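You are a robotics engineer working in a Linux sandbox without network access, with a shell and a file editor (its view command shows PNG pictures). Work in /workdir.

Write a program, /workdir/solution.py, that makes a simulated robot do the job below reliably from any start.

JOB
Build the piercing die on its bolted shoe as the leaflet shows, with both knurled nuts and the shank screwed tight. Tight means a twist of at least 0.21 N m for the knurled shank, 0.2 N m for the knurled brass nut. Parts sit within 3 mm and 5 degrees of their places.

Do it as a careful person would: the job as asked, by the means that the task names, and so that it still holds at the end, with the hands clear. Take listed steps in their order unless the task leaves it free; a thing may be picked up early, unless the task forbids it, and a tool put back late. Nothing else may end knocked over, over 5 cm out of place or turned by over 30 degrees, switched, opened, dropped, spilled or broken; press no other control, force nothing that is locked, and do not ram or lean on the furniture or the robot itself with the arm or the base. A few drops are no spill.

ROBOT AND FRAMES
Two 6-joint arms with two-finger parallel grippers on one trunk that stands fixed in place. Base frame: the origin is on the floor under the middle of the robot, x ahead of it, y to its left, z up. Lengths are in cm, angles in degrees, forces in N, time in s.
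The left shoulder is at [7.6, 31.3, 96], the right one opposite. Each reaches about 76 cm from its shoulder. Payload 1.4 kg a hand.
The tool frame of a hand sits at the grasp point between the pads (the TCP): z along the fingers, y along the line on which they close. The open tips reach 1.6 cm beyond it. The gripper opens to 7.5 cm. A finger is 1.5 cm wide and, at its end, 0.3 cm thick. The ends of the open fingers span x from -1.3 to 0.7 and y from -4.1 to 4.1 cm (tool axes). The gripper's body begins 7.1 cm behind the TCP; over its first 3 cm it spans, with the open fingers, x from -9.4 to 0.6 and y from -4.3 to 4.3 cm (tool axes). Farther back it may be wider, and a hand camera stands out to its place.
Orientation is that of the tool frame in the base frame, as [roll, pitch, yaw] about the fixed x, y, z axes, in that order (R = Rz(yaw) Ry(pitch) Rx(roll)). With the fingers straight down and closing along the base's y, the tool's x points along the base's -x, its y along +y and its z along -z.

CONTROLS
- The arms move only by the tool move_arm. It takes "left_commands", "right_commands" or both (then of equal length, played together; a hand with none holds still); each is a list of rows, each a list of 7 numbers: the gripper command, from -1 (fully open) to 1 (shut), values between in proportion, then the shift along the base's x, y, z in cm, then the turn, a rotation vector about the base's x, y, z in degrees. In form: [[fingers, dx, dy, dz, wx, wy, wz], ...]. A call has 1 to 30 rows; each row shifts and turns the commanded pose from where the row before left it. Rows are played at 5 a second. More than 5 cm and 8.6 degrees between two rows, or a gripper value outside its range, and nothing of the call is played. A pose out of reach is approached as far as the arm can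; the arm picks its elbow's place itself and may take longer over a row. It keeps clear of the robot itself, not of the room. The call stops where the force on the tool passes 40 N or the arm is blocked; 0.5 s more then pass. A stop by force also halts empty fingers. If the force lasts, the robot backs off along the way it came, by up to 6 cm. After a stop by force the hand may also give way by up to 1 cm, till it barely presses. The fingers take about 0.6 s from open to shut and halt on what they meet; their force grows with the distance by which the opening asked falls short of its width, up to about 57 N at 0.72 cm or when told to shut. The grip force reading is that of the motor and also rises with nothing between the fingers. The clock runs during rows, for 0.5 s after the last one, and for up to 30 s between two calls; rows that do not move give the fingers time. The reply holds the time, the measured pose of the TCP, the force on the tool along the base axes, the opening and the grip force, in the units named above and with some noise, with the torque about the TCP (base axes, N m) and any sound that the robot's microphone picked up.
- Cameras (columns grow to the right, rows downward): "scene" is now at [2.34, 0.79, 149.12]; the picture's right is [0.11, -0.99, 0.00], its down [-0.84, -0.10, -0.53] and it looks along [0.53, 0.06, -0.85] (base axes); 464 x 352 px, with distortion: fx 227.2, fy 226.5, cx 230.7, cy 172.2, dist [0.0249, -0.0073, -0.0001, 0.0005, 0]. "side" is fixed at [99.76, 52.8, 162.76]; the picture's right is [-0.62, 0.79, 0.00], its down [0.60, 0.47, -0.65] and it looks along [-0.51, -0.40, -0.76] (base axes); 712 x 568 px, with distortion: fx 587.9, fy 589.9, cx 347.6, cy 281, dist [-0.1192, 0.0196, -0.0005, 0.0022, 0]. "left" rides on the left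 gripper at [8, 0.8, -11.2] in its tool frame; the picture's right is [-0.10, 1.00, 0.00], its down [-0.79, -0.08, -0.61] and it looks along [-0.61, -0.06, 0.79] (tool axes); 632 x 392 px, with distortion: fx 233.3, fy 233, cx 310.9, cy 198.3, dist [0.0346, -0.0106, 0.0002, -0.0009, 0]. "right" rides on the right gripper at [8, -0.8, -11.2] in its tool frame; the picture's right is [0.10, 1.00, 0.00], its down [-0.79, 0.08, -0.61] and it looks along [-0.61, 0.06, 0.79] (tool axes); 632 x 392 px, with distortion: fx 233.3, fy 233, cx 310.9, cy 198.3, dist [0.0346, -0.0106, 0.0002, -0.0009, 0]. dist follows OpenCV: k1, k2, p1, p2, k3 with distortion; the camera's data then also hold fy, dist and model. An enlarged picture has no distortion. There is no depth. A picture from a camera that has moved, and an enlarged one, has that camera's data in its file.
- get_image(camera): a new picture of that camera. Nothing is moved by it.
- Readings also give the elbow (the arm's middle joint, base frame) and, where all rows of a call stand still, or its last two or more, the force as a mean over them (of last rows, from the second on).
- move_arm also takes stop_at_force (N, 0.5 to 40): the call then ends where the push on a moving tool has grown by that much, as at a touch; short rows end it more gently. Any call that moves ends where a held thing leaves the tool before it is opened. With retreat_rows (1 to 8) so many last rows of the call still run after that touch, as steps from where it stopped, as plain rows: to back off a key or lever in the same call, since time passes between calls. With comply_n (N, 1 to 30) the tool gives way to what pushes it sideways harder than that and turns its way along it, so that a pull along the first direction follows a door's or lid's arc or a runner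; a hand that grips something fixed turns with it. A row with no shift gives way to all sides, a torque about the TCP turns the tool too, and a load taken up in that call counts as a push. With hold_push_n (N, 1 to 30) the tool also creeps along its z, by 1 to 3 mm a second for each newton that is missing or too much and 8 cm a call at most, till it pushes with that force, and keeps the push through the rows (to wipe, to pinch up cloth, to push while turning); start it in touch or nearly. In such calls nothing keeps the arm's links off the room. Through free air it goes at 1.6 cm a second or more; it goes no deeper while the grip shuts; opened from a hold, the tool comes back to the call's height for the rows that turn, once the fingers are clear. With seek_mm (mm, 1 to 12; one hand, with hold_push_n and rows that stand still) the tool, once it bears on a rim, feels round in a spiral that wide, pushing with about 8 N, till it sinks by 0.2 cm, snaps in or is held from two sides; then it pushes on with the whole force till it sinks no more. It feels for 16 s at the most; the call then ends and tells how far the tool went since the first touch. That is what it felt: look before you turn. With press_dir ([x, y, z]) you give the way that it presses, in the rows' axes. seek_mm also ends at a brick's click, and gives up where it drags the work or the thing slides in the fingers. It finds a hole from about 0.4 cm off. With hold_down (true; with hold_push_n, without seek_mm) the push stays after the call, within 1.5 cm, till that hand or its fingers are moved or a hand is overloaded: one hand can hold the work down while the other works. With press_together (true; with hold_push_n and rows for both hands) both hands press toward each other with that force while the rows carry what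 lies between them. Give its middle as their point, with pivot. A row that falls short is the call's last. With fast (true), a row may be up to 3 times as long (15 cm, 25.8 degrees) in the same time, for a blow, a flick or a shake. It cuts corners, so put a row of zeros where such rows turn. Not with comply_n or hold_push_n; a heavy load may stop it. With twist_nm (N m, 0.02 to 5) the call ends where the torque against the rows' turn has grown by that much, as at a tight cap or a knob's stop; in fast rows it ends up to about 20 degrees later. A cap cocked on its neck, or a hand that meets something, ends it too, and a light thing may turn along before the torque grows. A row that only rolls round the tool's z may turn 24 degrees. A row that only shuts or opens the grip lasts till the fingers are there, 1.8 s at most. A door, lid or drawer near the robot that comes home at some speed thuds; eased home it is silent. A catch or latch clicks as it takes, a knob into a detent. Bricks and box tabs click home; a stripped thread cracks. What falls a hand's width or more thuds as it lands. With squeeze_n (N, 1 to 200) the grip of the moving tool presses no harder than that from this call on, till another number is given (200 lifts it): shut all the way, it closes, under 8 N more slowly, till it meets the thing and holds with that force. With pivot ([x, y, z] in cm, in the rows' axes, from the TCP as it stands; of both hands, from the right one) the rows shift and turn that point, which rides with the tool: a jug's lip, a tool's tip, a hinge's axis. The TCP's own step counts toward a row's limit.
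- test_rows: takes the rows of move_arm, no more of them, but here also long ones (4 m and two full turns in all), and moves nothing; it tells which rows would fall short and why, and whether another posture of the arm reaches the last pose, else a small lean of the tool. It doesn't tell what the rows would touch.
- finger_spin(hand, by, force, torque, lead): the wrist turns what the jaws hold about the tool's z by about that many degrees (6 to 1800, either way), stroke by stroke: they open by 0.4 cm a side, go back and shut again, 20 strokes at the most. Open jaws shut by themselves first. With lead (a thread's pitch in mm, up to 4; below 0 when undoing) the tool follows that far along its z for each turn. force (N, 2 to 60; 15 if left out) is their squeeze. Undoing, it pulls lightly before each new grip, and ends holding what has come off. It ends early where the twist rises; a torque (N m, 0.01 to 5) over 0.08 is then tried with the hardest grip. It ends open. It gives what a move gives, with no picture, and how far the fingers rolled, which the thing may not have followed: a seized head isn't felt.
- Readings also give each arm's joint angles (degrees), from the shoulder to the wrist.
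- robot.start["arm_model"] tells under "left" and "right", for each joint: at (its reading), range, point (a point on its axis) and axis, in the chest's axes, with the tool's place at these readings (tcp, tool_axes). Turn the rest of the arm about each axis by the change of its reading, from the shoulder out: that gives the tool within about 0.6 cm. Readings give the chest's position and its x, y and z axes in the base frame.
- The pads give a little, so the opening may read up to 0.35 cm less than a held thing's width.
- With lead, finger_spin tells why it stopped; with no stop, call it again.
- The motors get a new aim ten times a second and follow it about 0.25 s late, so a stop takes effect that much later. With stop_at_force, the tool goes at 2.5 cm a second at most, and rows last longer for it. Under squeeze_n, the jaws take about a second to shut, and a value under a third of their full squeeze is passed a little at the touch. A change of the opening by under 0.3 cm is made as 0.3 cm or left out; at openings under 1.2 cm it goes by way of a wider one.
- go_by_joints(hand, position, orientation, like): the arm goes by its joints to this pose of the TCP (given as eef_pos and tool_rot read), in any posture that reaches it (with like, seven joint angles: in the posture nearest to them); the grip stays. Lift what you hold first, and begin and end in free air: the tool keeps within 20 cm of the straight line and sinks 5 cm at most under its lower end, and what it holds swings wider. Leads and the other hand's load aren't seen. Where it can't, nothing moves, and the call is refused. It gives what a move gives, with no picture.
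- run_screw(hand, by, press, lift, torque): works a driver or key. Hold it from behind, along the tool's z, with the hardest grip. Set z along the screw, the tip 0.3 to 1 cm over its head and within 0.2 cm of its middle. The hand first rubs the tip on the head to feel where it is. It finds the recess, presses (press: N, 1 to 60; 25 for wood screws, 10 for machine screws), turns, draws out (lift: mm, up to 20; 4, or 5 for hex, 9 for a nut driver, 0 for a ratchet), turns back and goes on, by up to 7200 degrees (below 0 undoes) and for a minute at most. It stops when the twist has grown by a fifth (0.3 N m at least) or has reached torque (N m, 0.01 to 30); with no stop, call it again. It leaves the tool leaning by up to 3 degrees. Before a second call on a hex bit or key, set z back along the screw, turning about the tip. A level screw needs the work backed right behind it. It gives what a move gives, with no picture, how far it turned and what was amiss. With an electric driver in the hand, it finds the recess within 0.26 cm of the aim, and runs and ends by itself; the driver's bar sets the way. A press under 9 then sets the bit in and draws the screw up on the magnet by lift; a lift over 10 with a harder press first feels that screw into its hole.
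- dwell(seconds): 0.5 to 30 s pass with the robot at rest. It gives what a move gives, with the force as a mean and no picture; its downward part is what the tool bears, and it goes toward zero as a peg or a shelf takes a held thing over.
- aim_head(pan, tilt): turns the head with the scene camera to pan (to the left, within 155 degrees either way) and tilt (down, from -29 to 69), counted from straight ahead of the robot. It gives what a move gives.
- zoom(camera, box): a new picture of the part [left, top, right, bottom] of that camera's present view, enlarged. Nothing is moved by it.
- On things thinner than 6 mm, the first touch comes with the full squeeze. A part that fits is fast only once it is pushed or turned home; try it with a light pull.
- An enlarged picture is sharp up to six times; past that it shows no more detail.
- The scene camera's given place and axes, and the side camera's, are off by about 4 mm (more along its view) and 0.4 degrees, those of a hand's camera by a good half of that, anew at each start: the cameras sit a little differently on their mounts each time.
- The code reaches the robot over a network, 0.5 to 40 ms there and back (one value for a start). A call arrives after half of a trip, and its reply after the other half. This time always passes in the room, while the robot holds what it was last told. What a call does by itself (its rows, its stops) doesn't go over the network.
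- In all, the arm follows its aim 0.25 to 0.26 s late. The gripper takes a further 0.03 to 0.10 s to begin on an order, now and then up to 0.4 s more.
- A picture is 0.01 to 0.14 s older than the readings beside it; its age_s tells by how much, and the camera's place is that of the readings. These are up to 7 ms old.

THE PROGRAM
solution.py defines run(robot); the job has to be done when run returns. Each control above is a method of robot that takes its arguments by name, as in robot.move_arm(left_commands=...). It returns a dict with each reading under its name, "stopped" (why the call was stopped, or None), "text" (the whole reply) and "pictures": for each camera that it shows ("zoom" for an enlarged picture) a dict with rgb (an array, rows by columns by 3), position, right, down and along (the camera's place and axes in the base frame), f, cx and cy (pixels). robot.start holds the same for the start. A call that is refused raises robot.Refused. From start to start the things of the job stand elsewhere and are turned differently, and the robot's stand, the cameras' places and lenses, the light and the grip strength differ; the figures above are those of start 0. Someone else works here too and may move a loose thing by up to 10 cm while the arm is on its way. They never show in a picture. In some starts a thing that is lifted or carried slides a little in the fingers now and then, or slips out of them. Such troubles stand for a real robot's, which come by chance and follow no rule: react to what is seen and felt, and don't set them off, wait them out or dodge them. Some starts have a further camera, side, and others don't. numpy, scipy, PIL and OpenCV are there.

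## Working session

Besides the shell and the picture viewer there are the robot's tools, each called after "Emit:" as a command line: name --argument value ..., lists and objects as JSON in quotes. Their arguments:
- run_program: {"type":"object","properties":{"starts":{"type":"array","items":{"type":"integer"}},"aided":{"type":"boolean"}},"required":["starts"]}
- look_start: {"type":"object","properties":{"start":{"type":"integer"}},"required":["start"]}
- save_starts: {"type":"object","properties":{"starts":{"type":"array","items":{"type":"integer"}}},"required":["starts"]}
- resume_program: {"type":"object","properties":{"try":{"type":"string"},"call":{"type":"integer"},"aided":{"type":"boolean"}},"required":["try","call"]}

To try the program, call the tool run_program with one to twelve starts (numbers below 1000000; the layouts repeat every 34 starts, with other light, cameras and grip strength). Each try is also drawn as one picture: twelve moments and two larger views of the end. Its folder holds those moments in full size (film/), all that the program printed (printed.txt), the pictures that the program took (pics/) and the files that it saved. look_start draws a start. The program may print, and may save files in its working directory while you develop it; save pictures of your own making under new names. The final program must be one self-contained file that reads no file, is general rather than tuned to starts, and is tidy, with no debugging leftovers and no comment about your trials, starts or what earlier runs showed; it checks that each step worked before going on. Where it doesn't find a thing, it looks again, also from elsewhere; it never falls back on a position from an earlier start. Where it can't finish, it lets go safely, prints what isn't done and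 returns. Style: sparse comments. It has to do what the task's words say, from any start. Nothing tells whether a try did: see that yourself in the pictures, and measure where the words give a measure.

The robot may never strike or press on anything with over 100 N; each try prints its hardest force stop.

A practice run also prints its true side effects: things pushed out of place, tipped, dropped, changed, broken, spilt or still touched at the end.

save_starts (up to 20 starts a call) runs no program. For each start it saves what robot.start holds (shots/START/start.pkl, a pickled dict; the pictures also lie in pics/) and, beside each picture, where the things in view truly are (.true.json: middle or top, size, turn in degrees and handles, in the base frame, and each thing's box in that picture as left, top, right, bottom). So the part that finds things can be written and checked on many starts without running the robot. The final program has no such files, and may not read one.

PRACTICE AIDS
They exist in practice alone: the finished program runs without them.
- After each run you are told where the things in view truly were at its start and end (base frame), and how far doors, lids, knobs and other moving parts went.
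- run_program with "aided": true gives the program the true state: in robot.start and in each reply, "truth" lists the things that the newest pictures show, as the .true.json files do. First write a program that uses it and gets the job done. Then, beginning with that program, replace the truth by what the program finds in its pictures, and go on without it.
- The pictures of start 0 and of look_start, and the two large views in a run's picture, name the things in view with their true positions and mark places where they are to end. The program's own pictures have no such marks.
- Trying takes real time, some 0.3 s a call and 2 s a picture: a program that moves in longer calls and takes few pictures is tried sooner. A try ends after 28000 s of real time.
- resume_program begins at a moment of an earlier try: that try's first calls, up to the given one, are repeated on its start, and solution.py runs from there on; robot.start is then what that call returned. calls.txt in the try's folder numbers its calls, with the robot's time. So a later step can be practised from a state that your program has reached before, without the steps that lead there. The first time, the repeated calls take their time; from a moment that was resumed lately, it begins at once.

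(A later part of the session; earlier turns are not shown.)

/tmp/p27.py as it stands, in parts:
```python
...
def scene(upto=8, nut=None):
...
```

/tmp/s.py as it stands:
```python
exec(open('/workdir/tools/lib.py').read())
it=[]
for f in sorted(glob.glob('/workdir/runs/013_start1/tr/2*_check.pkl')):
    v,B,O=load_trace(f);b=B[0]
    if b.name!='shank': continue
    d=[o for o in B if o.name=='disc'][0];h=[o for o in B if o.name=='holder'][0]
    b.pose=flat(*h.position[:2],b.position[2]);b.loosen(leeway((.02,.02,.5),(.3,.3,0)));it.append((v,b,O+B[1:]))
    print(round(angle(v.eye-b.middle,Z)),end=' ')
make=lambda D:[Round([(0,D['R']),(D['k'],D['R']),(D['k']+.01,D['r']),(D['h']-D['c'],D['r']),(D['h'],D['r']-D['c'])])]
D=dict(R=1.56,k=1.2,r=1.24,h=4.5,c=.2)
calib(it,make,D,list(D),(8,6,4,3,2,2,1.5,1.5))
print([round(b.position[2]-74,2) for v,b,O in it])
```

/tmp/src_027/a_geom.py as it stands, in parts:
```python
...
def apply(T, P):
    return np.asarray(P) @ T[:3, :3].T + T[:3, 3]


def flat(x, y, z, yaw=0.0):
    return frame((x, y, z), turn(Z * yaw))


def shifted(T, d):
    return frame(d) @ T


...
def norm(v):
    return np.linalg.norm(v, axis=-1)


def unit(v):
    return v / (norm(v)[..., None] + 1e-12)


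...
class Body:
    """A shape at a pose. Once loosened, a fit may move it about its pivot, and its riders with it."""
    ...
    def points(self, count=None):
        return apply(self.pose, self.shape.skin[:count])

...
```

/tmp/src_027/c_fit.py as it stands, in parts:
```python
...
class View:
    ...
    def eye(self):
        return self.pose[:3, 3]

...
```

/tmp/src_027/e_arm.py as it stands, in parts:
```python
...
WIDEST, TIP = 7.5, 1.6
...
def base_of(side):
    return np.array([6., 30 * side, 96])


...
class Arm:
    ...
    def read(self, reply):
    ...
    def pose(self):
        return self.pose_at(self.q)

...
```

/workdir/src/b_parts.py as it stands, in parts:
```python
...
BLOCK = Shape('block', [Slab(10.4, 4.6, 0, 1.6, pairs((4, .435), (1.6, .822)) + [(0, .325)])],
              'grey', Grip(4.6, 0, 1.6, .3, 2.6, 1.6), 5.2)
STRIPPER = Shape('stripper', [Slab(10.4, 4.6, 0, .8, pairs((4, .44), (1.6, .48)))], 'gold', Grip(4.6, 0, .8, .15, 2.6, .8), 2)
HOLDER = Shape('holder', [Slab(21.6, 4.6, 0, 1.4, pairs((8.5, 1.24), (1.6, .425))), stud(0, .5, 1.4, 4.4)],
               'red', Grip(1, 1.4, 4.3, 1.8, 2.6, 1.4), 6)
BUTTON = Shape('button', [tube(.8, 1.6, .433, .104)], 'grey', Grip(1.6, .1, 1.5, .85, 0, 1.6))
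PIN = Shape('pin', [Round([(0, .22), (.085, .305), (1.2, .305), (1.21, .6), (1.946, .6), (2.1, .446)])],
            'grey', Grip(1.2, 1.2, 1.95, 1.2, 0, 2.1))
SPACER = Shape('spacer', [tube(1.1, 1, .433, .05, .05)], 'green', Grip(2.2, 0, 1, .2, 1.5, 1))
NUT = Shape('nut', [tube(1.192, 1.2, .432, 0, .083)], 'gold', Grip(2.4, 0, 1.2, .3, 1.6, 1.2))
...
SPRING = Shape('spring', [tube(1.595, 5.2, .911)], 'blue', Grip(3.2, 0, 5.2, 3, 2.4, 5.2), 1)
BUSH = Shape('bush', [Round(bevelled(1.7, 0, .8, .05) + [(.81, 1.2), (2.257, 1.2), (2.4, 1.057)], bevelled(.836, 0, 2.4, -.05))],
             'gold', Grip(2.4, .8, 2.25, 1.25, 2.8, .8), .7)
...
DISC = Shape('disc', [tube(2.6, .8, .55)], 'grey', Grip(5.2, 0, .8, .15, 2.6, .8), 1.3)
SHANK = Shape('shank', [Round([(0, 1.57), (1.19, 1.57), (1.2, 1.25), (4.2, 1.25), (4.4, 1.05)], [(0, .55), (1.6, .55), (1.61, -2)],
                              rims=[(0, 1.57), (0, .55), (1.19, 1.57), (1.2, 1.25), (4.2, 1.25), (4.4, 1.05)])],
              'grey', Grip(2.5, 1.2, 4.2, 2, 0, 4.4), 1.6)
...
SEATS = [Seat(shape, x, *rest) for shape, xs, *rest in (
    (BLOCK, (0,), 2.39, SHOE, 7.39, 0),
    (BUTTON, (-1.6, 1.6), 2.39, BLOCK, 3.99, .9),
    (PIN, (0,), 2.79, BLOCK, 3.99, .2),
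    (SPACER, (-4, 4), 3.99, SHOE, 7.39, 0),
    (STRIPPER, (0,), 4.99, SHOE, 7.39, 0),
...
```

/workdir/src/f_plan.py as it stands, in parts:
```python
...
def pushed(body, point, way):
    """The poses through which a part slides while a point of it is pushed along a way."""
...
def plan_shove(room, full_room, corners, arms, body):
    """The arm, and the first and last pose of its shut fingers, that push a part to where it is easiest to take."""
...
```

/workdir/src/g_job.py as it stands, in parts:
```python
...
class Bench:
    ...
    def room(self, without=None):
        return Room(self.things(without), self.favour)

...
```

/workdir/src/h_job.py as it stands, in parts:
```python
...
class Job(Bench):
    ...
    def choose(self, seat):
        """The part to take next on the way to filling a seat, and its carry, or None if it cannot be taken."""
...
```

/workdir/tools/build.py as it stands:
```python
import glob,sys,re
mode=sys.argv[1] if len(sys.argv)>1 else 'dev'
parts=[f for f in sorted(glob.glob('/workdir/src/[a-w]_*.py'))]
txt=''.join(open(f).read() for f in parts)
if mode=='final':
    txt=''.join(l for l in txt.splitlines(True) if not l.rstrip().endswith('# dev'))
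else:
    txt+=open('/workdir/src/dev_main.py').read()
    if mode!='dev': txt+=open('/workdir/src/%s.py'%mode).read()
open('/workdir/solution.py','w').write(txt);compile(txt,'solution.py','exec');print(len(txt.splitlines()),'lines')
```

```bash
cd /workdir && cat > /tmp/far.py <<'E'
__name__='x';exec(open('/tmp/p27.py').read())
job=scene(0);rng=np.random.default_rng(int(sys.argv[1]))
job.fixtures=[];job.corners=np.array([[28,-70,74],[100,-70,74],[100,70,74],[28,70,74.]])
shapes=[(BLOCK,0),(STRIPPER,0),(HOLDER,0),(BUTTON,0),(PIN,0),(PIN,1),(SPACER,0),(NUT,0),(SPRING,0),(BUSH,0),(DISC,0),(SHANK,1)][int(sys.argv[1])::2]
for shape,ly in shapes:
    seat=next(s for s in SEATS if s.shape is shape);out=[]
    for r in (68,70,72,72,73):
        a=np.radians(rng.uniform(-20,5));pose=flat(6+r*np.cos(a),-30+r*np.sin(a),74,rng.uniform(0,360))
        b=Body(shape,pose@(shape.lying if ly else np.eye(4)));b.pose=shifted(b.pose,(pose[:3,3]-b.middle)*(1,1,0));job.loose=[b];s=''
        for k in range(8):
            _,c=job.choose(seat)
            if c: s+='c%.0f'%c.cost;break
            pl=plan_shove(job.room(b),job.room(),job.corners,job.arms,b)
            if not pl: s+='NONE';break
            p,q=(apply(T,TIP*Z) for T in pl[1:]);way=unit((q-p)*(1,1,0));rake=abs(norm(q-p)-5)<1e-6 and way@unit((base_of(-1)-p)*(1,1,0))>.99
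            P=b.points();P=P[abs((P-p)@np.cross(Z,way))<.6];hit=P[(P@way).argmin()]
            if rake:
                hook=b.points()[:,2].max()-p[2];s+='r(%.1f)'%hook;b.pose=shifted(b.pose,way*(1 if hook<.5 else 2.5))
            else: s+='s';b.pose=pushed(b,hit,way*((q-hit)@way+.7))[-1]
        out.append('%d:%s'%(r,s))
    print(shape.name,'lying' if ly else '',' | '.join(out),flush=True)
E
export OMP_NUM_THREADS=1 OPENBLAS_NUM_THREADS=1; time (python3 /tmp/far.py 0 > /tmp/o0.txt 2>&1 & python3 /tmp/far.py 1 > /tmp/o1.txt 2>&1; wait); cat /tmp/o0.txt /tmp/o1.txt
```

```text
block  68:sc9 | 70:c17 | 72:r(-0.2)sc10 | 72:r(-0.2)r(0.0)r(0.4)r(0.4)r(0.6)sc8 | 73:r(-0.2)sc8
holder  68:sc6 | 70:sc7 | 72:r(1.7)c13 | 72:sc9 | 73:sc13
pin  68:c8 | 70:sc7 | 72:sc11 | 72:sc13 | 73:r(-0.1)sc14
spacer  68:c8 | 70:sc8 | 72:sc11 | 72:r(0.1)sc12 | 73:r(-0.2)r(0.1)sc11
spring  68:c8 | 70:sc7 | 72:r(0.4)sc11 | 72:r(0.3)sc9 | 73:r(0.1)r(0.2)sc10
disc  68:c7 | 70:sc7 | 72:r(-0.2)sc14 | 72:r(-0.2)sc12 | 73:r(-0.2)r(-0.2)ssc8
stripper  68:c8 | 70:sc9 | 72:r(-0.2)sc9 | 72:r(-0.2)sc12 | 73:r(-0.2)r(-0.2)ssc7
button  68:c11 | 70:sc10 | 72:r(0.1)sc13 | 72:sc21 | 73:r(0.0)r(0.4)sc13
pin lying 68:r(0.4)r(0.4)r(0.4)r(0.4)r(0.4)sc13 | 70:r(0.4)r(0.4)r(0.4)r(0.4)r(0.4)r(0.7)c13 | 72:r(0.4)r(0.4)r(0.4)r(0.4)r(0.4)r(0.4)r(0.4)r(0.4) | 72:r(0.4)r(0.4)r(0.4)r(0.4)r(0.4)r(0.4)r(0.4)r(0.4) | 73:r(-0.2)r(-0.1)r(0.4)r(0.4)r(0.4)r(0.4)r(0.4)r(0.4)
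nut  68:c8 | 70:sc8 | 72:sc10 | 72:sc15 | 73:r(-0.2)sc11
bush  68:c7 | 70:sc7 | 72:r(0.3)sc7 | 72:sc12 | 73:r(-0.1)r(0.4)sc11
shank lying 68:r(1.6)r(1.6)c22 | 70:r(1.4)r(1.6)c17 | 72:r(0.7)r(1.4)c21 | 72:r(0.8)r(1.3)r(1.6)c17 | 73:r(0.3)r(0.3)c15
real	1m49.779s
user	2m25.433s
sys	0m2.148s
```

```bash
cd /workdir && python3 tools/build.py final && cp solution.py /tmp/final_030.py && cp -r src /tmp/src_030 && md5sum solution.py && python3 -m py_compile solution.py && grep -n "note(\|trace(\|checkpoint(\|open(" solution.py
```

```text
2371 lines
f4a4e8d06382f1c9a96620efd3ef9f76  solution.py
1084:        return np.trace(self.joint_doubt[3:6, 3:6]) > 3
```

Emit:
run_program --starts '[95,28,29,30]'

```text
start 95: the program ran to its end; ended at 1529 s after 1265 calls; force stops 0; side effects: none; picture: runs/030_start95/film.png
truly, at the start (base frame, cm): black die block middle [40.2, -4.3, 74.8], turned 14.0 degrees; yellow stripper plate middle [44.4, 8.3, 74.4], turned -124.0 degrees; short locating pin middle [47.1, 31.6, 75.0], turned 21.0 degrees; red punch holder middle [35.7, -26.9, 76.2], turned -86.0 degrees; black backing disc middle [44.3, -51.6, 74.4], turned 47.0 degrees; guide pillar middle [54.5, 38.6, 80.0], turned -66.0 degrees; steel die button middle [44.1, 37.3, 74.8], turned 26.0 degrees; green spacer middle [75.6, 45.6, 74.5], turned 95.0 degrees; blue die spring middle [65.4, -39.6, 76.6], turned 38.0 degrees; brass guide bush middle [58.3, -33.2, 75.2], turned 42.0 degrees; piercing punch middle [58.4, 29.9, 77.2], turned -66.0 degrees; guide pillar middle [56.6, 34.0, 80.0], turned -66.0 degrees; steel die button middle [40.8, 45.6, 74.8], turned -40.0 degrees; green spacer middle [37.0, 23.3, 74.5], turned 2.0 degrees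; blue die spring middle [43.7, -12.2, 76.6], turned 51.0 degrees; brass guide bush middle [43.9, -33.6, 75.2], turned 34.0 degrees
truly, at the end (base frame, cm): black die block middle [55.0, 0.1, 77.2], turned -90.0 degrees; yellow stripper plate middle [54.9, -0.1, 79.4], turned -90.0 degrees; short locating pin middle [55.0, 0.1, 77.8], turned -2.0 degrees; red punch holder middle [55.0, 0.1, 84.6], turned -90.0 degrees; black backing disc middle [55.0, 0.1, 85.0], turned 71.0 degrees; guide pillar middle [55.0, -8.5, 79.8], turned -39.0 degrees; steel die button middle [54.9, 1.7, 77.2], turned -53.0 degrees; green spacer middle [55.0, 3.9, 78.5], turned 84.0 degrees; blue die spring middle [55.1, 8.5, 79.0], turned 84.0 degrees; brass guide bush middle [55.0, 8.6, 82.8], turned -177.0 degrees; piercing punch middle [55.0, 1.7, 82.0], turned -153.0 degrees; guide pillar middle [55.0, 8.5, 79.8], turned -65.0 degrees; steel die button middle [55.0, -1.5, 77.2], turned -112.0 degrees; green spacer middle [55.0, -4.0, 78.5], turned -59.0 degrees; blue die spring middle [55.1, -8.4, 79.0], turned -129.0 degrees; brass guide bush middle [55.0, -8.5, 82.8], turned 80.0 degrees
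Trying again: the stripper slipped out of the fingers
Trying again: the spring is not where it was
Trying again: the fingers missed the shank
Trying again: the fingers missed the shank
Trying again: the fingers missed the shank
Trying again: the fingers missed the shank
Trying again: the shank is out of reach
Trying again: the shank is out of reach
Trying again: the shank is not where it was
Trying again: the shank is out of reach
Trying again: min() iterable argument is empty
Trying again: min() iterable argument is empty
Stopped: a step failed ten times
Not done: shank, centring of the holder

start 28: the program ran to its end; ended at 1191 s after 754 calls; force stops 0; side effects: none; picture: runs/030_start28/film.png
truly, at the start (base frame, cm): black die block middle [31.7, 13.7, 74.8], turned 128.0 degrees; yellow stripper plate middle [30.9, 28.3, 74.4], turned 27.0 degrees; short locating pin middle [38.1, 42.7, 75.0], turned 74.0 degrees; red punch holder middle [35.7, -36.1, 76.2], turned -138.0 degrees; black backing disc middle [27.0, -4.0, 74.4], turned -16.0 degrees; guide pillar middle [50.7, 41.7, 80.0], turned -93.0 degrees; steel die button middle [42.5, -11.5, 74.8], turned -180.0 degrees; green spacer middle [62.6, 40.2, 74.5], turned 41.0 degrees; blue die spring middle [50.8, -17.8, 76.6], turned 100.0 degrees; brass guide bush middle [75.2, -13.8, 75.2], turned -62.0 degrees; piercing punch middle [50.2, 32.2, 77.2], turned -93.0 degrees; guide pillar middle [50.4, 36.7, 80.0], turned -93.0 degrees; steel die button middle [58.9, 14.4, 74.8], turned -80.0 degrees; green spacer middle [25.0, 51.5, 74.5], turned -27.0 degrees; blue die spring middle [54.5, -27.9, 76.6], turned -18.0 degrees; brass guide bush middle [54.4, -34.5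, 75.2], turned -165.0 degrees
truly, at the end (base frame, cm): black die block middle [45.0, 5.0, 77.2], turned 90.0 degrees; yellow stripper plate middle [45.0, 5.1, 79.4], turned -90.0 degrees; short locating pin middle [44.9, 5.0, 77.8], turned 73.0 degrees; red punch holder middle [45.0, 5.1, 84.6], turned -90.0 degrees; black backing disc middle [45.1, 5.2, 85.0], turned 153.0 degrees; guide pillar middle [45.0, -3.5, 79.8], turned 13.0 degrees; steel die button middle [44.9, 6.5, 77.2], turned -107.0 degrees; green spacer middle [45.0, 9.0, 78.5], turned -138.0 degrees; blue die spring middle [45.1, 13.4, 79.0], turned 147.0 degrees; brass guide bush middle [45.1, 13.5, 82.8], turned -77.0 degrees; piercing punch middle [45.0, 6.7, 81.9], turned -80.0 degrees; guide pillar middle [45.1, 13.5, 79.8], turned -155.0 degrees; steel die button middle [45.0, 3.4, 77.2], turned 121.0 degrees; green spacer middle [45.0, 1.0, 78.5], turned 46.0 degrees; blue die spring middle [44.9, -3.5, 79.0], turned -149.0 degrees; brass guide bush middle [45.0, -3.5, 82.8], turned -92.0 degrees
The die is built, with both nuts and the shank tight.

start 29: the program ran to its end; ended at 466 s after 496 calls; force stops 0; side effects: none; picture: runs/030_start29/film.png
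truly, at the start (base frame, cm): black die block middle [31.4, 4.1, 74.8], turned -164.0 degrees; yellow stripper plate middle [28.9, 39.9, 74.4], turned 106.0 degrees; short locating pin middle [41.4, -3.4, 74.5], turned 43.0 degrees; red punch holder middle [32.8, -21.1, 76.2], turned 85.0 degrees; black backing disc middle [45.1, -8.8, 74.4], turned -145.0 degrees; guide pillar middle [52.5, 47.0, 80.0], turned -121.0 degrees; steel die button middle [54.4, 57.7, 74.8], turned -30.0 degrees; green spacer middle [57.5, 14.7, 74.5], turned -90.0 degrees; blue die spring middle [58.7, 3.7, 76.6], turned 113.0 degrees; brass guide bush middle [64.4, -12.8, 75.2], turned 3.0 degrees; piercing punch middle [47.6, 38.9, 77.2], turned -121.0 degrees; guide pillar middle [50.0, 42.8, 80.0], turned -121.0 degrees; steel die button middle [56.0, 22.7, 74.8], turned -6.0 degrees; green spacer middle [29.8, 17.5, 74.5], turned 168.0 degrees; blue die spring middle [41.9, -26.3, 76.6], turned -122.0 degrees; brass guide bush middle [54.0, -30.5, 75.2], turned -89.0 degrees
truly, at the end (base frame, cm): black die block middle [44.9, 10.0, 77.2], turned 90.0 degrees; yellow stripper plate middle [28.9, 39.9, 74.4], turned 106.0 degrees; short locating pin middle [41.4, -3.4, 74.5], turned 43.0 degrees; red punch holder middle [32.8, -21.1, 76.2], turned 85.0 degrees; black backing disc middle [45.1, -8.8, 74.4], turned -145.0 degrees; guide pillar middle [52.5, 47.0, 80.0], turned -121.0 degrees; steel die button middle [44.9, 8.4, 77.2], turned -128.0 degrees; green spacer middle [57.5, 14.7, 74.5], turned -90.0 degrees; blue die spring middle [58.7, 3.7, 76.6], turned 113.0 degrees; brass guide bush middle [64.1, -12.7, 75.2], turned 2.0 degrees; piercing punch middle [47.6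, 38.9, 77.2], turned -121.0 degrees; guide pillar middle [50.0, 42.8, 80.0], turned -121.0 degrees; steel die button middle [44.9, 11.6, 77.2], turned -75.0 degrees; green spacer middle [29.8, 17.5, 74.5], turned 168.0 degrees; blue die spring middle [41.9, -26.3, 76.6], turned -122.0 degrees; brass guide bush middle [54.0, -30.5, 75.2], turned -89.0 degrees
Trying again: the button is not where it was
Trying again: the button is out of reach
Trying again: the button is out of reach
Trying again: the button is out of reach
Trying again: the button is out of reach
Trying again: the pin is out of reach
Trying again: the pin is out of reach
Trying again: the pin is not where it was
Trying again: the pin is not where it was
Trying again: min() iterable argument is empty
Trying again: min() iterable argument is empty
Trying again: the pin is not where it was
Trying again: the pin is out of reach
Trying again: the pin is not where it was
Trying again: min() iterable argument is empty
Stopped: a step failed ten times
Not done: pin, spacer, spacer, stripper, nut, nut, pillar, pillar, spring, spring, bush, bush, holder, punch, punch, disc, shank, centring of the holder

start 30: the program ran to its end; ended at 1233 s after 760 calls; force stops 0; side effects: none; picture: runs/030_start30/film.png
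truly, at the start (base frame, cm): black die block middle [27.0, 43.2, 74.8], turned 94.0 degrees; yellow stripper plate middle [35.1, 51.0, 74.4], turned 78.0 degrees; short locating pin middle [41.6, 33.4, 75.0], turned -9.0 degrees; red punch holder middle [32.9, -33.8, 76.2], turned -97.0 degrees; black backing disc middle [63.9, -45.1, 74.4], turned -106.0 degrees; guide pillar middle [56.4, 38.7, 80.0], turned -92.0 degrees; steel die button middle [28.4, 16.0, 74.8], turned 167.0 degrees; green spacer middle [56.1, 51.8, 74.5], turned 120.0 degrees; blue die spring middle [37.8, -15.4, 76.6], turned 75.0 degrees; brass guide bush middle [48.1, -36.5, 75.2], turned 98.0 degrees; piercing punch middle [56.1, 29.2, 77.2], turned -92.0 degrees; guide pillar middle [56.3, 33.7, 80.0], turned -92.0 degrees; steel die button middle [46.7, 38.1, 74.8], turned 108.0 degrees; green spacer middle [32.6, 24.2, 74.5], turned -38.0 degrees; blue die spring middle [54.7, -40.7, 76.6], turned 141.0 degrees; brass guide bush middle [41.4, -25.0, 75.2], turned -115.0 degrees
truly, at the end (base frame, cm): black die block middle [45.0, 5.0, 77.2], turned -90.0 degrees; yellow stripper plate middle [45.0, 5.0, 79.4], turned -90.0 degrees; short locating pin middle [45.0, 5.0, 77.8], turned -12.0 degrees; red punch holder middle [45.1, 5.0, 84.6], turned -90.0 degrees; black backing disc middle [45.1, 5.0, 85.0], turned -48.0 degrees; guide pillar middle [45.0, -3.5, 79.8], turned -141.0 degrees; steel die button middle [45.1, 3.3, 77.2], turned -165.0 degrees; green spacer middle [45.1, 9.0, 78.5], turned 17.0 degrees; blue die spring middle [44.9, -3.5, 79.0], turned -10.0 degrees; brass guide bush middle [45.2, 13.5, 82.8], turned 133.0 degrees; piercing punch middle [45.1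, 3.4, 81.9], turned 100.0 degrees; guide pillar middle [45.1, 13.5, 79.8], turned 12.0 degrees; steel die button middle [45.1, 6.6, 77.2], turned -75.0 degrees; green spacer middle [45.0, 1.0, 78.5], turned 22.0 degrees; blue die spring middle [45.1, 13.5, 79.0], turned 93.0 degrees; brass guide bush middle [45.1, -3.5, 82.8], turned 168.0 degrees
The die is built, with both nuts and the shank tight.
```

```bash
cd /workdir; ls; ls runs | tail -12; md5sum solution.py; wc -l src/*.py; cat runs/030_start29/printed.txt; echo ------; cat runs/030_start95/printed.txt
```

```text
__pycache__
pics
runs
shots
solution.py
src
start0
tools
027_start22
027_start23
028_start24
028_start25
028_start26
028_start27
029_start27
029_start61
030_start28
030_start29
030_start30
030_start95
f4a4e8d06382f1c9a96620efd3ef9f76  solution.py
   306 src/a_geom.py
    87 src/b_parts.py
   248 src/c_fit.py
   310 src/d_find.py
    75 src/dev_main.py
   333 src/e_arm.py
    19 src/exp1.py
    52 src/exp2.py
    54 src/exp3.py
    33 src/exp4.py
   361 src/f_plan.py
   349 src/g_job.py
   422 src/h_job.py
    68 src/kin0.py
    59 src/x_drop.py
    41 src/x_exp.py
    25 src/x_far.py
    41 src/x_ik.py
    19 src/x_rack.py
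    16 src/x_try.py
    69 src/x_wait.py
  2987 total
Trying again: the button is not where it was
Trying again: the button is out of reach
Trying again: the button is out of reach
Trying again: the button is out of reach
Trying again: the button is out of reach
Trying again: the pin is out of reach
Trying again: the pin is out of reach
Trying again: the pin is not where it was
Trying again: the pin is not where it was
Trying again: min() iterable argument is empty
Trying again: min() iterable argument is empty
Trying again: the pin is not where it was
Trying again: the pin is out of reach
Trying again: the pin is not where it was
Trying again: min() iterable argument is empty
Stopped: a step failed ten times
Not done: pin, spacer, spacer, stripper, nut, nut, pillar, pillar, spring, spring, bush, bush, holder, punch, punch, disc, shank, centring of the holder
------
Trying again: the stripper slipped out of the fingers
Trying again: the spring is not where it was
Trying again: the fingers missed the shank
Trying again: the fingers missed the shank
Trying again: the fingers missed the shank
Trying again: the fingers missed the shank
Trying again: the shank is out of reach
Trying again: the shank is out of reach
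Trying again: the shank is not where it was
Trying again: the shank is out of reach
Trying again: min() iterable argument is empty
Trying again: min() iterable argument is empty
Stopped: a step failed ten times
Not done: shank, centring of the holder
```

```bash
cd /workdir; cat src/h_job.py
```

```text
PATIENCE = 3000


class Job(Bench):
    """The handling of the parts."""

    # ------------------------------------------------------------ taking and setting down

    def widest_opening(self, body, pose):
        """The opening that leaves the fingers the most room, both to a part and to the things around it."""
        room, width = self.room(body), body.shape.grip.width
        return max(np.minimum(width + np.array([3, 2, 1.2, .8]), WIDEST),
                   key=lambda w: min((w - width) / 2, np.r_[-1, MARGINS][room.clearance(pose[None], w)[0]]) + .01 * w * (w < width + 1.3))

    def take(self, body, carry):
        """Grips and lifts a part, unless it turns out to lie otherwise than was planned."""
        arm, shape, goal = carry.arm, body.shape, carry.start @ carry.grasp
        opening = max(self.widest_opening(body, goal), shape.grip.width + 1.2)
        cloud, sink = hand_cloud(WIDEST)
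        close = min(body.points()[:, 2].max() - apply(goal, TIP * Z)[2] + .9, 2.4)
        above = max(-(self.room().gap(apply(goal, cloud)) - sink).min() + 2.5, close + 1.5)
        if self.screened(shifted(goal, above * Z), body):
            note('  screened')  # dev
            change = self.look_from_afar(body)
            if change is None:
                return False
            goal = change @ goal
        self.hover(arm, goal, above, WIDEST)
        arm.set_opening(opening)
        for height in [above] + [4.5] * int(above > 7.5) + [close] * 3:
            if height < above:
                arm.glide(shifted(goal, height * Z), 2.5)
            if self.screened(arm.pose, body):
                continue
            way = goal - arm.pose
            change = self.look_at(arm, body, .6 if height == above else .1)
            if change is None:
                return False
            goal = change @ goal
            if height == close and norm((goal - arm.pose - way)[:3, 3]) < .35:
                break
        R, spare, spin = level_axes(goal), (opening - shape.grip.width) / 2, 3 if shape.round else 1.5
        arm.trim(shifted(goal, close * Z), strictness((.3, .25 * spare, .6), (1.5, 2, spin), R), TIP * Z, 2)
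        arm.glide(goal, .8, touching=True)
        arm.trim(goal, strictness((.2, .15, .12), (1.5, 2, spin), R), TIP * Z, 3)
        note('  before grip', difference(goal, arm.pose, TIP * Z))  # dev
        if norm(difference(goal, arm.pose, TIP * Z)[:3]) > .7:
            self.withdraw(arm, body)
            self.distrust(body, False)
            raise Trouble(f'the fingers did not get around the {body.name}')
        arm.work_fingers(0)
        note('  gripped', arm.opening, arm.reply[arm.name + '_grasp_force'], difference(goal, arm.pose, TIP * Z))  # dev
        if not -.45 < arm.opening - shape.grip.width < .25:
            self.withdraw(arm, body, opening)
            self.distrust(body, False)
            raise Trouble(f'the fingers missed the {body.name}')
        found = inv(arm.pose) @ goal @ inv(carry.grasp)
        pads = apply(inv(found), Z) * (shape in (BLOCK, STRIPPER), 0, 1)
        across = found[:3, 1] if shape in (BLOCK, STRIPPER) else np.cross(found[:3, 2], np.cross(Y, found[:3, 2]))
        squared = nudged(found, np.r_[0, 0, 0, turn_of(swing(across * np.sign(across[1]), Y))], apply(found, pads))
        arm.held, arm.in_hand = body, shifted(squared, -Y * apply(squared, pads)[1])
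        self.loose.remove(body)
        arm.bear(shape.weight)
        if not arm.glide(shifted(arm.pose, 3.2 * Z), 1.2, touching=shape in (PILLAR, PUNCH)):
            raise Trouble(f'the {body.name} could not be lifted')
        return True

    def let_go(self, arm):
        body = arm.held
        arm.bear(0.0)
        arm.held = None
        self.withdraw(arm, body, self.widest_opening(body, arm.pose))

    def withdraw(self, arm, body, opening=None):
        level = arm.pose[2, 3] + max(body.points()[:, 2].max() - apply(arm.pose, TIP * Z)[2] + 1.2, 2)
        for _ in range(2):
            if arm.pose[2, 3] < level - .7:
                arm.follow(arm.sweep([arm.q, lifted(arm, arm.q, arm.pose[2, 3] + 1.2), lifted(arm, arm.q, level)]), opening=opening)

    def set_down(self, arm, end):
        body = arm.held
        self.hover(arm, end @ inv(arm.in_hand), 3)
        with suppress(Trouble):
            self.look_in_hand(arm, arm.picture(body.points(200), 1.2), [arm.hand()])
        arm.in_hand = inv(arm.pose) @ body.pose
        goal = end @ inv(arm.in_hand)
        arm.glide(shifted(goal, .6 * Z))
        for depth in (.3, .8):
            arm.glide(shifted(goal, -depth * Z), .4, touching=True)
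            note('  set down', difference(goal, arm.pose))  # dev
            if arm.pose[2, 3] - goal[2, 3] > .2 - depth:
                break
        place = body.middle
        self.let_go(arm)
        body.pose = end if is_lying(end) or not body.shape.round else flat(*end[:2, 3], TABLE)
        body.pose = shifted(body.pose, (place - apply(end, body.shape.middle)) * (1, 1, 0))
        self.loose.append(body)

    def put_away(self, arm):
        """Sets a held part down on an open place."""
        relays = relay_stations(self.room(), self.corners, [arm], arm.held, inv(arm.in_hand)[None], arm.held.shape.round)
        cost, _, _, end = min((relay.choice() for relay in relays), key=lambda choice: choice[0], default=[np.inf] * 4)
        if np.isinf(cost):
            raise Trouble(f'there is no place to set the {arm.held.name} down')
        self.set_down(arm, end)

    def shove(self, body):
        """Pushes a part that cannot be taken to a better place."""
        if self.look_from_afar(body) is None:
            return
        plan = plan_shove(self.room(body), self.room(), self.corners, self.arms, body)
        if not plan:
            self.distrust(body, True)
            raise Trouble(f'the {body.name} is out of reach')
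        arm, first, last = plan
        note('SHOVE', body.name, arm.name, first[:3, 3], last[:3, 3], first[:3, 2])  # dev
        self.hover(arm, first, 3, 0)
        for depth in (.6, 1.2):
            arm.glide(shifted(first, -depth * Z), .7, touching=True)
            if arm.pose[2, 3] - first[2, 3] > .25 - depth:
                break
        level = Z * np.clip(arm.pose[2, 3] - .2 - first[2, 3], -1, .2)
        arm.glide(shifted(last, level), .5, touching=True)
        arm.glide(shifted(arm.pose, unit(first[:3, 3] - last[:3, 3]) * .5 + 2.5 * Z))
        self.loose.remove(body)
        self.survey()

    # ------------------------------------------------------------ putting parts in

    def mouth(self, seat, like):
        return self.guided(seat, seat.entry, like)

    def aim(self, arm, mouth, height, exact):
        """The pose from which a dip brings the held part into a mouth, and the weights for a miss of it."""
        shape, q = arm.held.shape, arm.joints_for(mouth @ inv(arm.in_hand))
        step, way = arm.shoulder_way(q, arm.in_hand[:3, 3])
        weights = strictness((exact, exact, .35), (1.2, 1.2, 8) if shape.round else (1.2, 1.2, np.degrees(exact / shape.radius) * 1.2))
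        return arm.pose_at(q + height * step), weights @ (np.eye(6) - np.outer(way * (1, 1, 0, 1, 1, 1), np.eye(6)[2]))

    def enter(self, arm, seat, like):
        """Dips the held part at the mouth of its seat till it sinks in, aiming anew and then also nearer and farther."""
        exact, travel = .03 if seat.shape in (PIN, PUNCH) else .06, seat.entry - seat.z - seat.drop
        self.travel(arm, arm.joints_for(shifted(self.mouth(seat, like), (2.5 if seat.shape is HOLDER else 1.8) * Z) @ inv(arm.in_hand)))
        self.look_at_seat(arm, seat)
        arm.glide(self.aim(arm, self.mouth(seat, like), .9, exact)[0], 1)
        for attempt, beyond in enumerate((0, 0, .07, -.07, 0, .15, -.15, 0)):
            for _ in range(3 if attempt or exact < .05 or seat.shape is SHANK else 1):
                self.look_at_seat(arm, seat)
                mouth, foot = shifted(self.mouth(seat, like), beyond * level_axes(arm.pose)[:, 0]), arm.in_hand[:3, 3]
                goal, weights = self.aim(arm, mouth, .75, exact)
                note('  hover', difference(goal, arm.pose, foot), '%.1f' % norm(weights @ difference(arm.pose, goal, foot)))  # dev
                if norm(weights @ difference(arm.pose, goal, foot)) < 1.3:
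                    break
                arm.trim(goal, weights, foot, 5)
                note('  steered', difference(goal, arm.pose, foot), '%.1f' % norm(weights @ difference(arm.pose, goal, foot)))  # dev
            for depth in (.7, 1.3) if travel > .6 else (.8,):
                arm.dip(arm.held.position[2] - mouth[2, 3] + depth, foot)
                note('  dipped', difference(mouth, arm.held.pose))  # dev
                if travel > .6 and arm.held.position[2] - mouth[2, 3] < -.5:
                    return
            self.look_at_seat(arm, seat)
            miss = difference(self.mouth(seat, like), arm.held.pose)
            note('  probed', miss)  # dev
            if miss[2] < -min(.45, travel - .18) and norm(miss[:2]) < .25:
                return
            arm.dip(miss[2] - .75, foot)
        raise Trouble(f'the {seat.shape.name} did not go in')

    def insert(self, arm, seat, like):
        """Brings the held part down to its seat, rocking it where it sticks, and lets it go."""
        body = arm.held
        self.enter(arm, seat, like)
        mouth = self.mouth(seat, like)
        home = shifted(mouth, (seat.z + seat.drop - seat.entry) * Z)
        for press, *rock in ((.1, 0, 0), (.8, 0, 0), (.5, 1.5, 0), (.5, 0, 1.5), (.5, -1.5, 0), (.5, 0, -1.5)):
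            if body.position[2] - home[2, 3] > .3:
                pose = nudged(shifted(home, -press * Z), np.r_[0, 0, 0, rock, 0], mouth[:3, 3])
                arm.follow(arm.line(pose @ inv(arm.in_hand), .8, arm.in_hand[:3, 3]), touching=True)
                note('  lowered', difference(home, body.pose), arm.reply['stopped'] or '')  # dev
                if body.position[2] > max(mouth[2, 3] - .6, home[2, 3] + .6):
                    raise Trouble(f'the {body.name} stuck at the mouth of its seat')
        self.pending = body
        self.let_go(arm)

    def press(self, seat):
        """Presses the pending part down with the finger tips, where it stands highest."""
        body, grip = self.pending, seat.shape.grip
        high_end = 0 if body.shape.round else np.clip(body.pose[2, 0] * 200, -1, 1) * min(.7 * body.shape.high[0], 5)
        home = shifted(self.guided(seat, seat.z, body.pose), body.pose[:3, 0] * high_end)
        grasps = np.array([upright_grasp(grip.face, tilt) for tilt in range(-10, 31, 5)])
        poses = frame(home[:3, 3]) @ hinge(2, heading(home[:3, 0]) + np.arange(0, 360, 15 if body.shape.round else 90))
        rise = body.position[2] - home[2, 3] + 1.5
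        cost, k, g, pose = Station(self.room(body), self.arms, grasps, shifted(poses, .15 * Z), grip.straddle, rise).choice()
        note('  PRESS', cost)  # dev
        if np.isfinite(cost):
            arm, goal = self.arms[k], shifted(pose, -.15 * Z) @ grasps[g]
            self.hover(arm, goal, max(rise, seat.entry - seat.z - grip.face + 1.5), grip.straddle)
            self.measure(arm, seat, [rise - 1.5], .5)
            arm.trim(shifted(goal, (arm.pose[2, 3] - goal[2, 3]) * Z), strictness((.12, .12, .5), (2, 2, 5)), TIP * Z)
            arm.glide(shifted(goal, -1.2 * Z), .6, touching=True)
            note('  pressed', difference(goal, arm.pose, TIP * Z))  # dev
            self.withdraw(arm, body)
            arm.work_fingers(max(grip.width + 1, 4))

    def screw(self, seat, height):
        """Turns the pending part down by its knurl with a light grip, and then with the hardest till the fingers slip."""
        body, knurl, place = self.pending, 2 * seat.shape.high[0], self.seat_pose(seat)[:3, 3]
        opening, room = knurl + 1.6, self.room(body)
        (_, run), arm = max(((stroke_poses(room, arm, place, opening), arm) for arm in self.arms), key=lambda o: o[0][0] - 6 * o[1].parked)
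        if len(run) < 12:
            raise Trouble(f'the {body.name} cannot be turned')
        note('  SCREW', arm.name, len(run), 'tilt %.0f' % angle(run[0][:3, 2], -Z), 'elbow %.0f' % arm.joints_for(run)[:, 2].min())  # dev

        def poses():
            lifts = max(height + .1 - KNURL_TIP, 0) - .002 * np.arange(len(run))
            return np.array([shifted(T, (body.position - place) * (1, 1, 0) + lift * Z) for T, lift in zip(run, lifts)])

        turns, heights, torques, firm, around = len(run) * STROKE_STEP / 360, [], [], False, False
        while len(heights) * turns < 16:
            if not around:
                self.hover(arm, poses()[0], body.shape.high[2] + .8, opening)
                self.measure(arm, seat, [height], .45)
                arm.glide(poses()[0])
            arm.trim(poses()[0], strictness((.3, .25, .2), (3, 3, 10), level_axes(run[0])), TIP * Z, 2)
            seen = self.measure(arm, seat, [height], .45)
            height = height if seen is None else seen
            heights.append(height)
            earlier = heights[:-int(2.5 / turns + 1)]
            stalled = bool(earlier) and height > earlier[-1] - .1
            if stalled and len(torques) > 16:
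                self.withdraw(arm, body)
                if np.median(torques[-12:]) > .24:
                    return
                raise Trouble(f'the {body.name} does not run down its thread')
            firm, path = firm or stalled or height < .14, arm.joints_for(poses())
            step = 10 if firm else len(path)
            for k in range(0, len(path) - 4, step):
                torque = arm.twist(path[k:k + step + 1], None if k else 0 if firm else knurl - .25, not firm)
                note('  stroke', len(heights), k, 'firm' * int(firm), 'torque %.2f' % (-9 if torque is None else torque), arm.opening, arm.reply[arm.name + '_grasp_force'], arm.lag)  # dev
                around = torque is not None and arm.opening > knurl - .4
                if not around:
                    self.withdraw(arm, body, arm.opening + .6)
                    break
                torques += [torque] * int(firm)
                if sum(torque > .38 for torque in torques) > 1 or sum(torque > .32 for torque in torques) > 2:
                    return self.withdraw(arm, body, opening)
            if around:
                arm.follow([*path[norm(path - arm.q).argmin():2:-6], path[0]], opening=opening, fast=not arm.adrift)
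        self.withdraw(arm, body)
        raise Trouble(f'the {body.name} did not get tight')

    def overhang(self, face):
        """How far a face of the holder stands out from where it belongs."""
        holder = self.built[HOLDER_SEAT]
        return (apply(inv(self.seat_pose(HOLDER_SEAT, holder.pose)) @ holder.pose, face.mark) - face.mark) @ face.out

    def nudge(self, face):
        holder = self.built[HOLDER_SEAT]
        out, marks = holder.pose[:3, :3] @ face.out, np.vstack([holder.points(40), self.shoe.points(40)])
        plan = plan_nudge(self.room(), self.arms, apply(holder.pose, face.points), out, holder.position[2] + 1.4, marks)
        if not plan:
            return
        arm, start = plan
        note('  NUDGE', arm.name, out, start[:3, 3], 'tilt %.0f' % angle(start[:3, 2], -Z), 'elbow %.0f' % arm.joints_for(start)[2], 'x', start[:3, 0])  # dev
        self.hover(arm, start, 3, 0)
        self.look_at_assembly(arm)
        push = .5
        arm.glide(start, 1)
        while self.overhang(face) > .05 and push < 3 and not arm.halted:
            push += max(self.overhang(face), .2)
            arm.glide(shifted(start, -push * out), .5, touching=True)
            self.look_at_assembly(arm)
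            note('  nudged %.2f' % push, np.array([self.overhang(f) for f in FACES[::2]]), difference(start, arm.pose, TIP * Z))  # dev
        arm.glide(start, 1)
        arm.glide(shifted(start, 3 * Z))

    def centre_holder(self, tolerance, tries):
        """Pushes the holder back over the shoe, from where the pillars' play has let it go. Tells how far off it remains."""
        for attempt in range(tries + 1):
            self.inspect()
            face = max(FACES, key=self.overhang)
            note('  HOLDER off', np.array([self.overhang(f) for f in FACES[::2]]))  # dev
            if attempt == tries or self.overhang(face) < tolerance:
                return self.overhang(face)
            self.nudge(face)

    # ------------------------------------------------------------ the steps

    def choose(self, seat):
        """The part to take next on the way to filling a seat, and its carry, or None if it cannot be taken."""
        options = []
        for body in [b for b in self.loose if b.shape is seat.shape]:
            for other in self.loose:
                if other.middle[2] > body.middle[2] and other is not body and body.distance(other.points() - .3 * Z).min() < -.1:
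                    return other, plan_carry(self.room(other), self.corners, self.arms, other)
            room = self.room(body)
            options.append((body, plan_carry(room, self.corners, self.arms, body, partial(seat_station, room, self.arms, seat, self.seat_pose(seat)))))
        # A part that has fallen onto the assembly goes first.
        return min(options, key=lambda o: (self.shoe.distance(o[0].middle * (1, 1, 0) + Z * (TABLE + .5)) > 0, o[1].cost if o[1] else np.inf))

    def shut_in(self, body):
        """Whether a part will be hard to take once the assembly has grown up to its turn."""
        if self.shoe.distance(body.middle) > 12 or body.shape in UNSTEADY and not is_lying(body.pose):
            return False
        order = [seat.shape for seat in SEATS]
        before = SEATS[:order.index(body.shape) + order.count(body.shape) - 1]
        staying = self.fixtures + [b for b in self.loose if b is not body and b.shape not in order[:len(before)]]
        grown = [self.shoe] + [Body(seat.shape, self.seat_pose(seat)) for seat in before]
        grasps = grasps_of(body.shape, body.axis[2] < .6)
        now, later = (start_station(Room(staying + die), self.arms, body, grasps).cost.min() for die in (self.assembly, grown))
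        note('  shut in?', body.name, body.middle, '%.1f > %.1f' % (now, later))  # dev
        return later > min(now, 15) + DETOUR

    def clear_way(self):
        while body := next((b for b in self.loose if self.cleared.count(b.shape) < 4 and self.shut_in(b)), None):
            self.cleared.append(body.shape)
            carry = plan_carry(self.room(body), self.corners, self.arms, body)
            note('CLEAR', body.name, carry and ('%s cost %.1f' % (carry.arm.name, carry.cost), carry.end[:3, 3], carry.end[:3, 2]))  # dev
            if not carry:
                self.shove(body)
            elif self.take(body, carry):
                self.set_down(carry.arm, carry.end)

    def bring(self, seat):
        for _ in range(10):
            body, carry = self.choose(seat)
            if not carry:
                self.shove(body)
                continue
            note(body.name.upper(), seat.x, carry.arm.name, 'cost %.1f' % carry.cost, 'tilt %.0f' % heading((-carry.grasp[2, 2], carry.grasp[0, 2])), 'elbow %.0f/%.0f' % tuple(carry.arm.joints_for(T @ carry.grasp)[2] for T in (carry.start, carry.end)), body.position, body.axis, 'final' if carry.final else carry.end[:3, 3])  # dev
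            if self.take(body, carry):
                if carry.final:
                    return self.insert(carry.arm, seat, carry.end)
                self.set_down(carry.arm, carry.end)
        raise Trouble(f'the {seat.shape.name} could not be brought to its seat')

    def fit(self, seat):
        if seat.shape in self.missing() and not self.pending:
            self.look_around(seat.shape, self.mishap)
        if not self.pending and seat.shape in self.missing():
            self.pending = Body(seat.shape, self.seat_pose(seat))
        if not self.pending:
            if seat.shape in BULKY:
                self.clear_way()
            if seat.shape is PUNCH and max(map(self.overhang, FACES)) > .17:
                self.centre_holder(.17, 2)
            self.bring(seat)
        height = self.check(seat)
        checkpoint(self)  # dev
        if seat.shape in THREADED and height < seat.drop + .3:
            self.screw(seat, height)
            height = self.check(seat)
        for limit in () if seat.shape in THREADED else (.2, .25):
            # A punch lands on the stripper if the holder is off centre.
            if height > limit and seat.shape is PUNCH:
                self.centre_holder(.08, 2)
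                height = self.check(seat)
            if height > limit:
                self.press(seat)
                height = self.check(seat)
        if height > .33:
            if seat.shape not in THREADED or height > seat.drop:
                self.loose.append(self.pending)
                self.pending = None
            raise Trouble(f'the {seat.shape.name} stands {10 * height:.0f} mm high')
        self.built[seat], self.pending, self.ghosts = self.pending, None, []

    def finish(self):
        if self.centre_holder(.13, 5) > .2:
            raise Trouble('the holder stands off centre')
        self.finished = True

    def free_hands(self):
        for arm in self.arms:
            if arm.held:
                self.put_away(arm)
            elif arm.opening > .25 and arm.reply[arm.name + '_grasp_force'] > 5:
                arm.work_fingers(arm.opening + 1.4)
            self.park(arm)

    def persist(self, step):
        """Does a step; after a mishap it frees the hands, looks anew and comes from another side."""
        self.mishap = self.shoe.position
        for attempt in range(10):
            if max(arm.reply['t'] for arm in self.arms) > PATIENCE:
                raise Trouble('the job has taken too long')
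            self.favour = turn(Z * 140 * attempt) @ X * (attempt > 1)
            try:
                if attempt:
                    self.free_hands()
                    self.survey()
                return step()
            except Exception as trouble:
                print(f'Trying again: {trouble}')
                note('TROUBLE', '' if isinstance(trouble, Trouble) else traceback.format_exc())  # dev
                self.mishap = next((arm.pose[:3, 3] for arm in self.arms if not arm.parked), self.mishap)
        raise Trouble('a step failed ten times')

    def build(self):
        for seat in SEATS:
            if seat not in self.built:  # dev
                self.persist(partial(self.fit, seat))  # dev
            checkpoint(self)  # dev
            continue  # dev
            self.persist(partial(self.fit, seat))
        self.persist(self.finish)


def run(robot):
    job = Job(robot)
    try:
        job.prepare()
        job.build()
    except Exception as trouble:
        print(f'Stopped: {trouble}')
    for _ in range(3):
        with suppress(Exception):
            job.free_hands()
    undone = [seat.shape.name for seat in SEATS if seat not in job.built] + ['centring of the holder'] * (not job.finished)
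    print('Not done: ' + ', '.join(undone) if undone else 'The die is built, with both nuts and the shank tight.')
```

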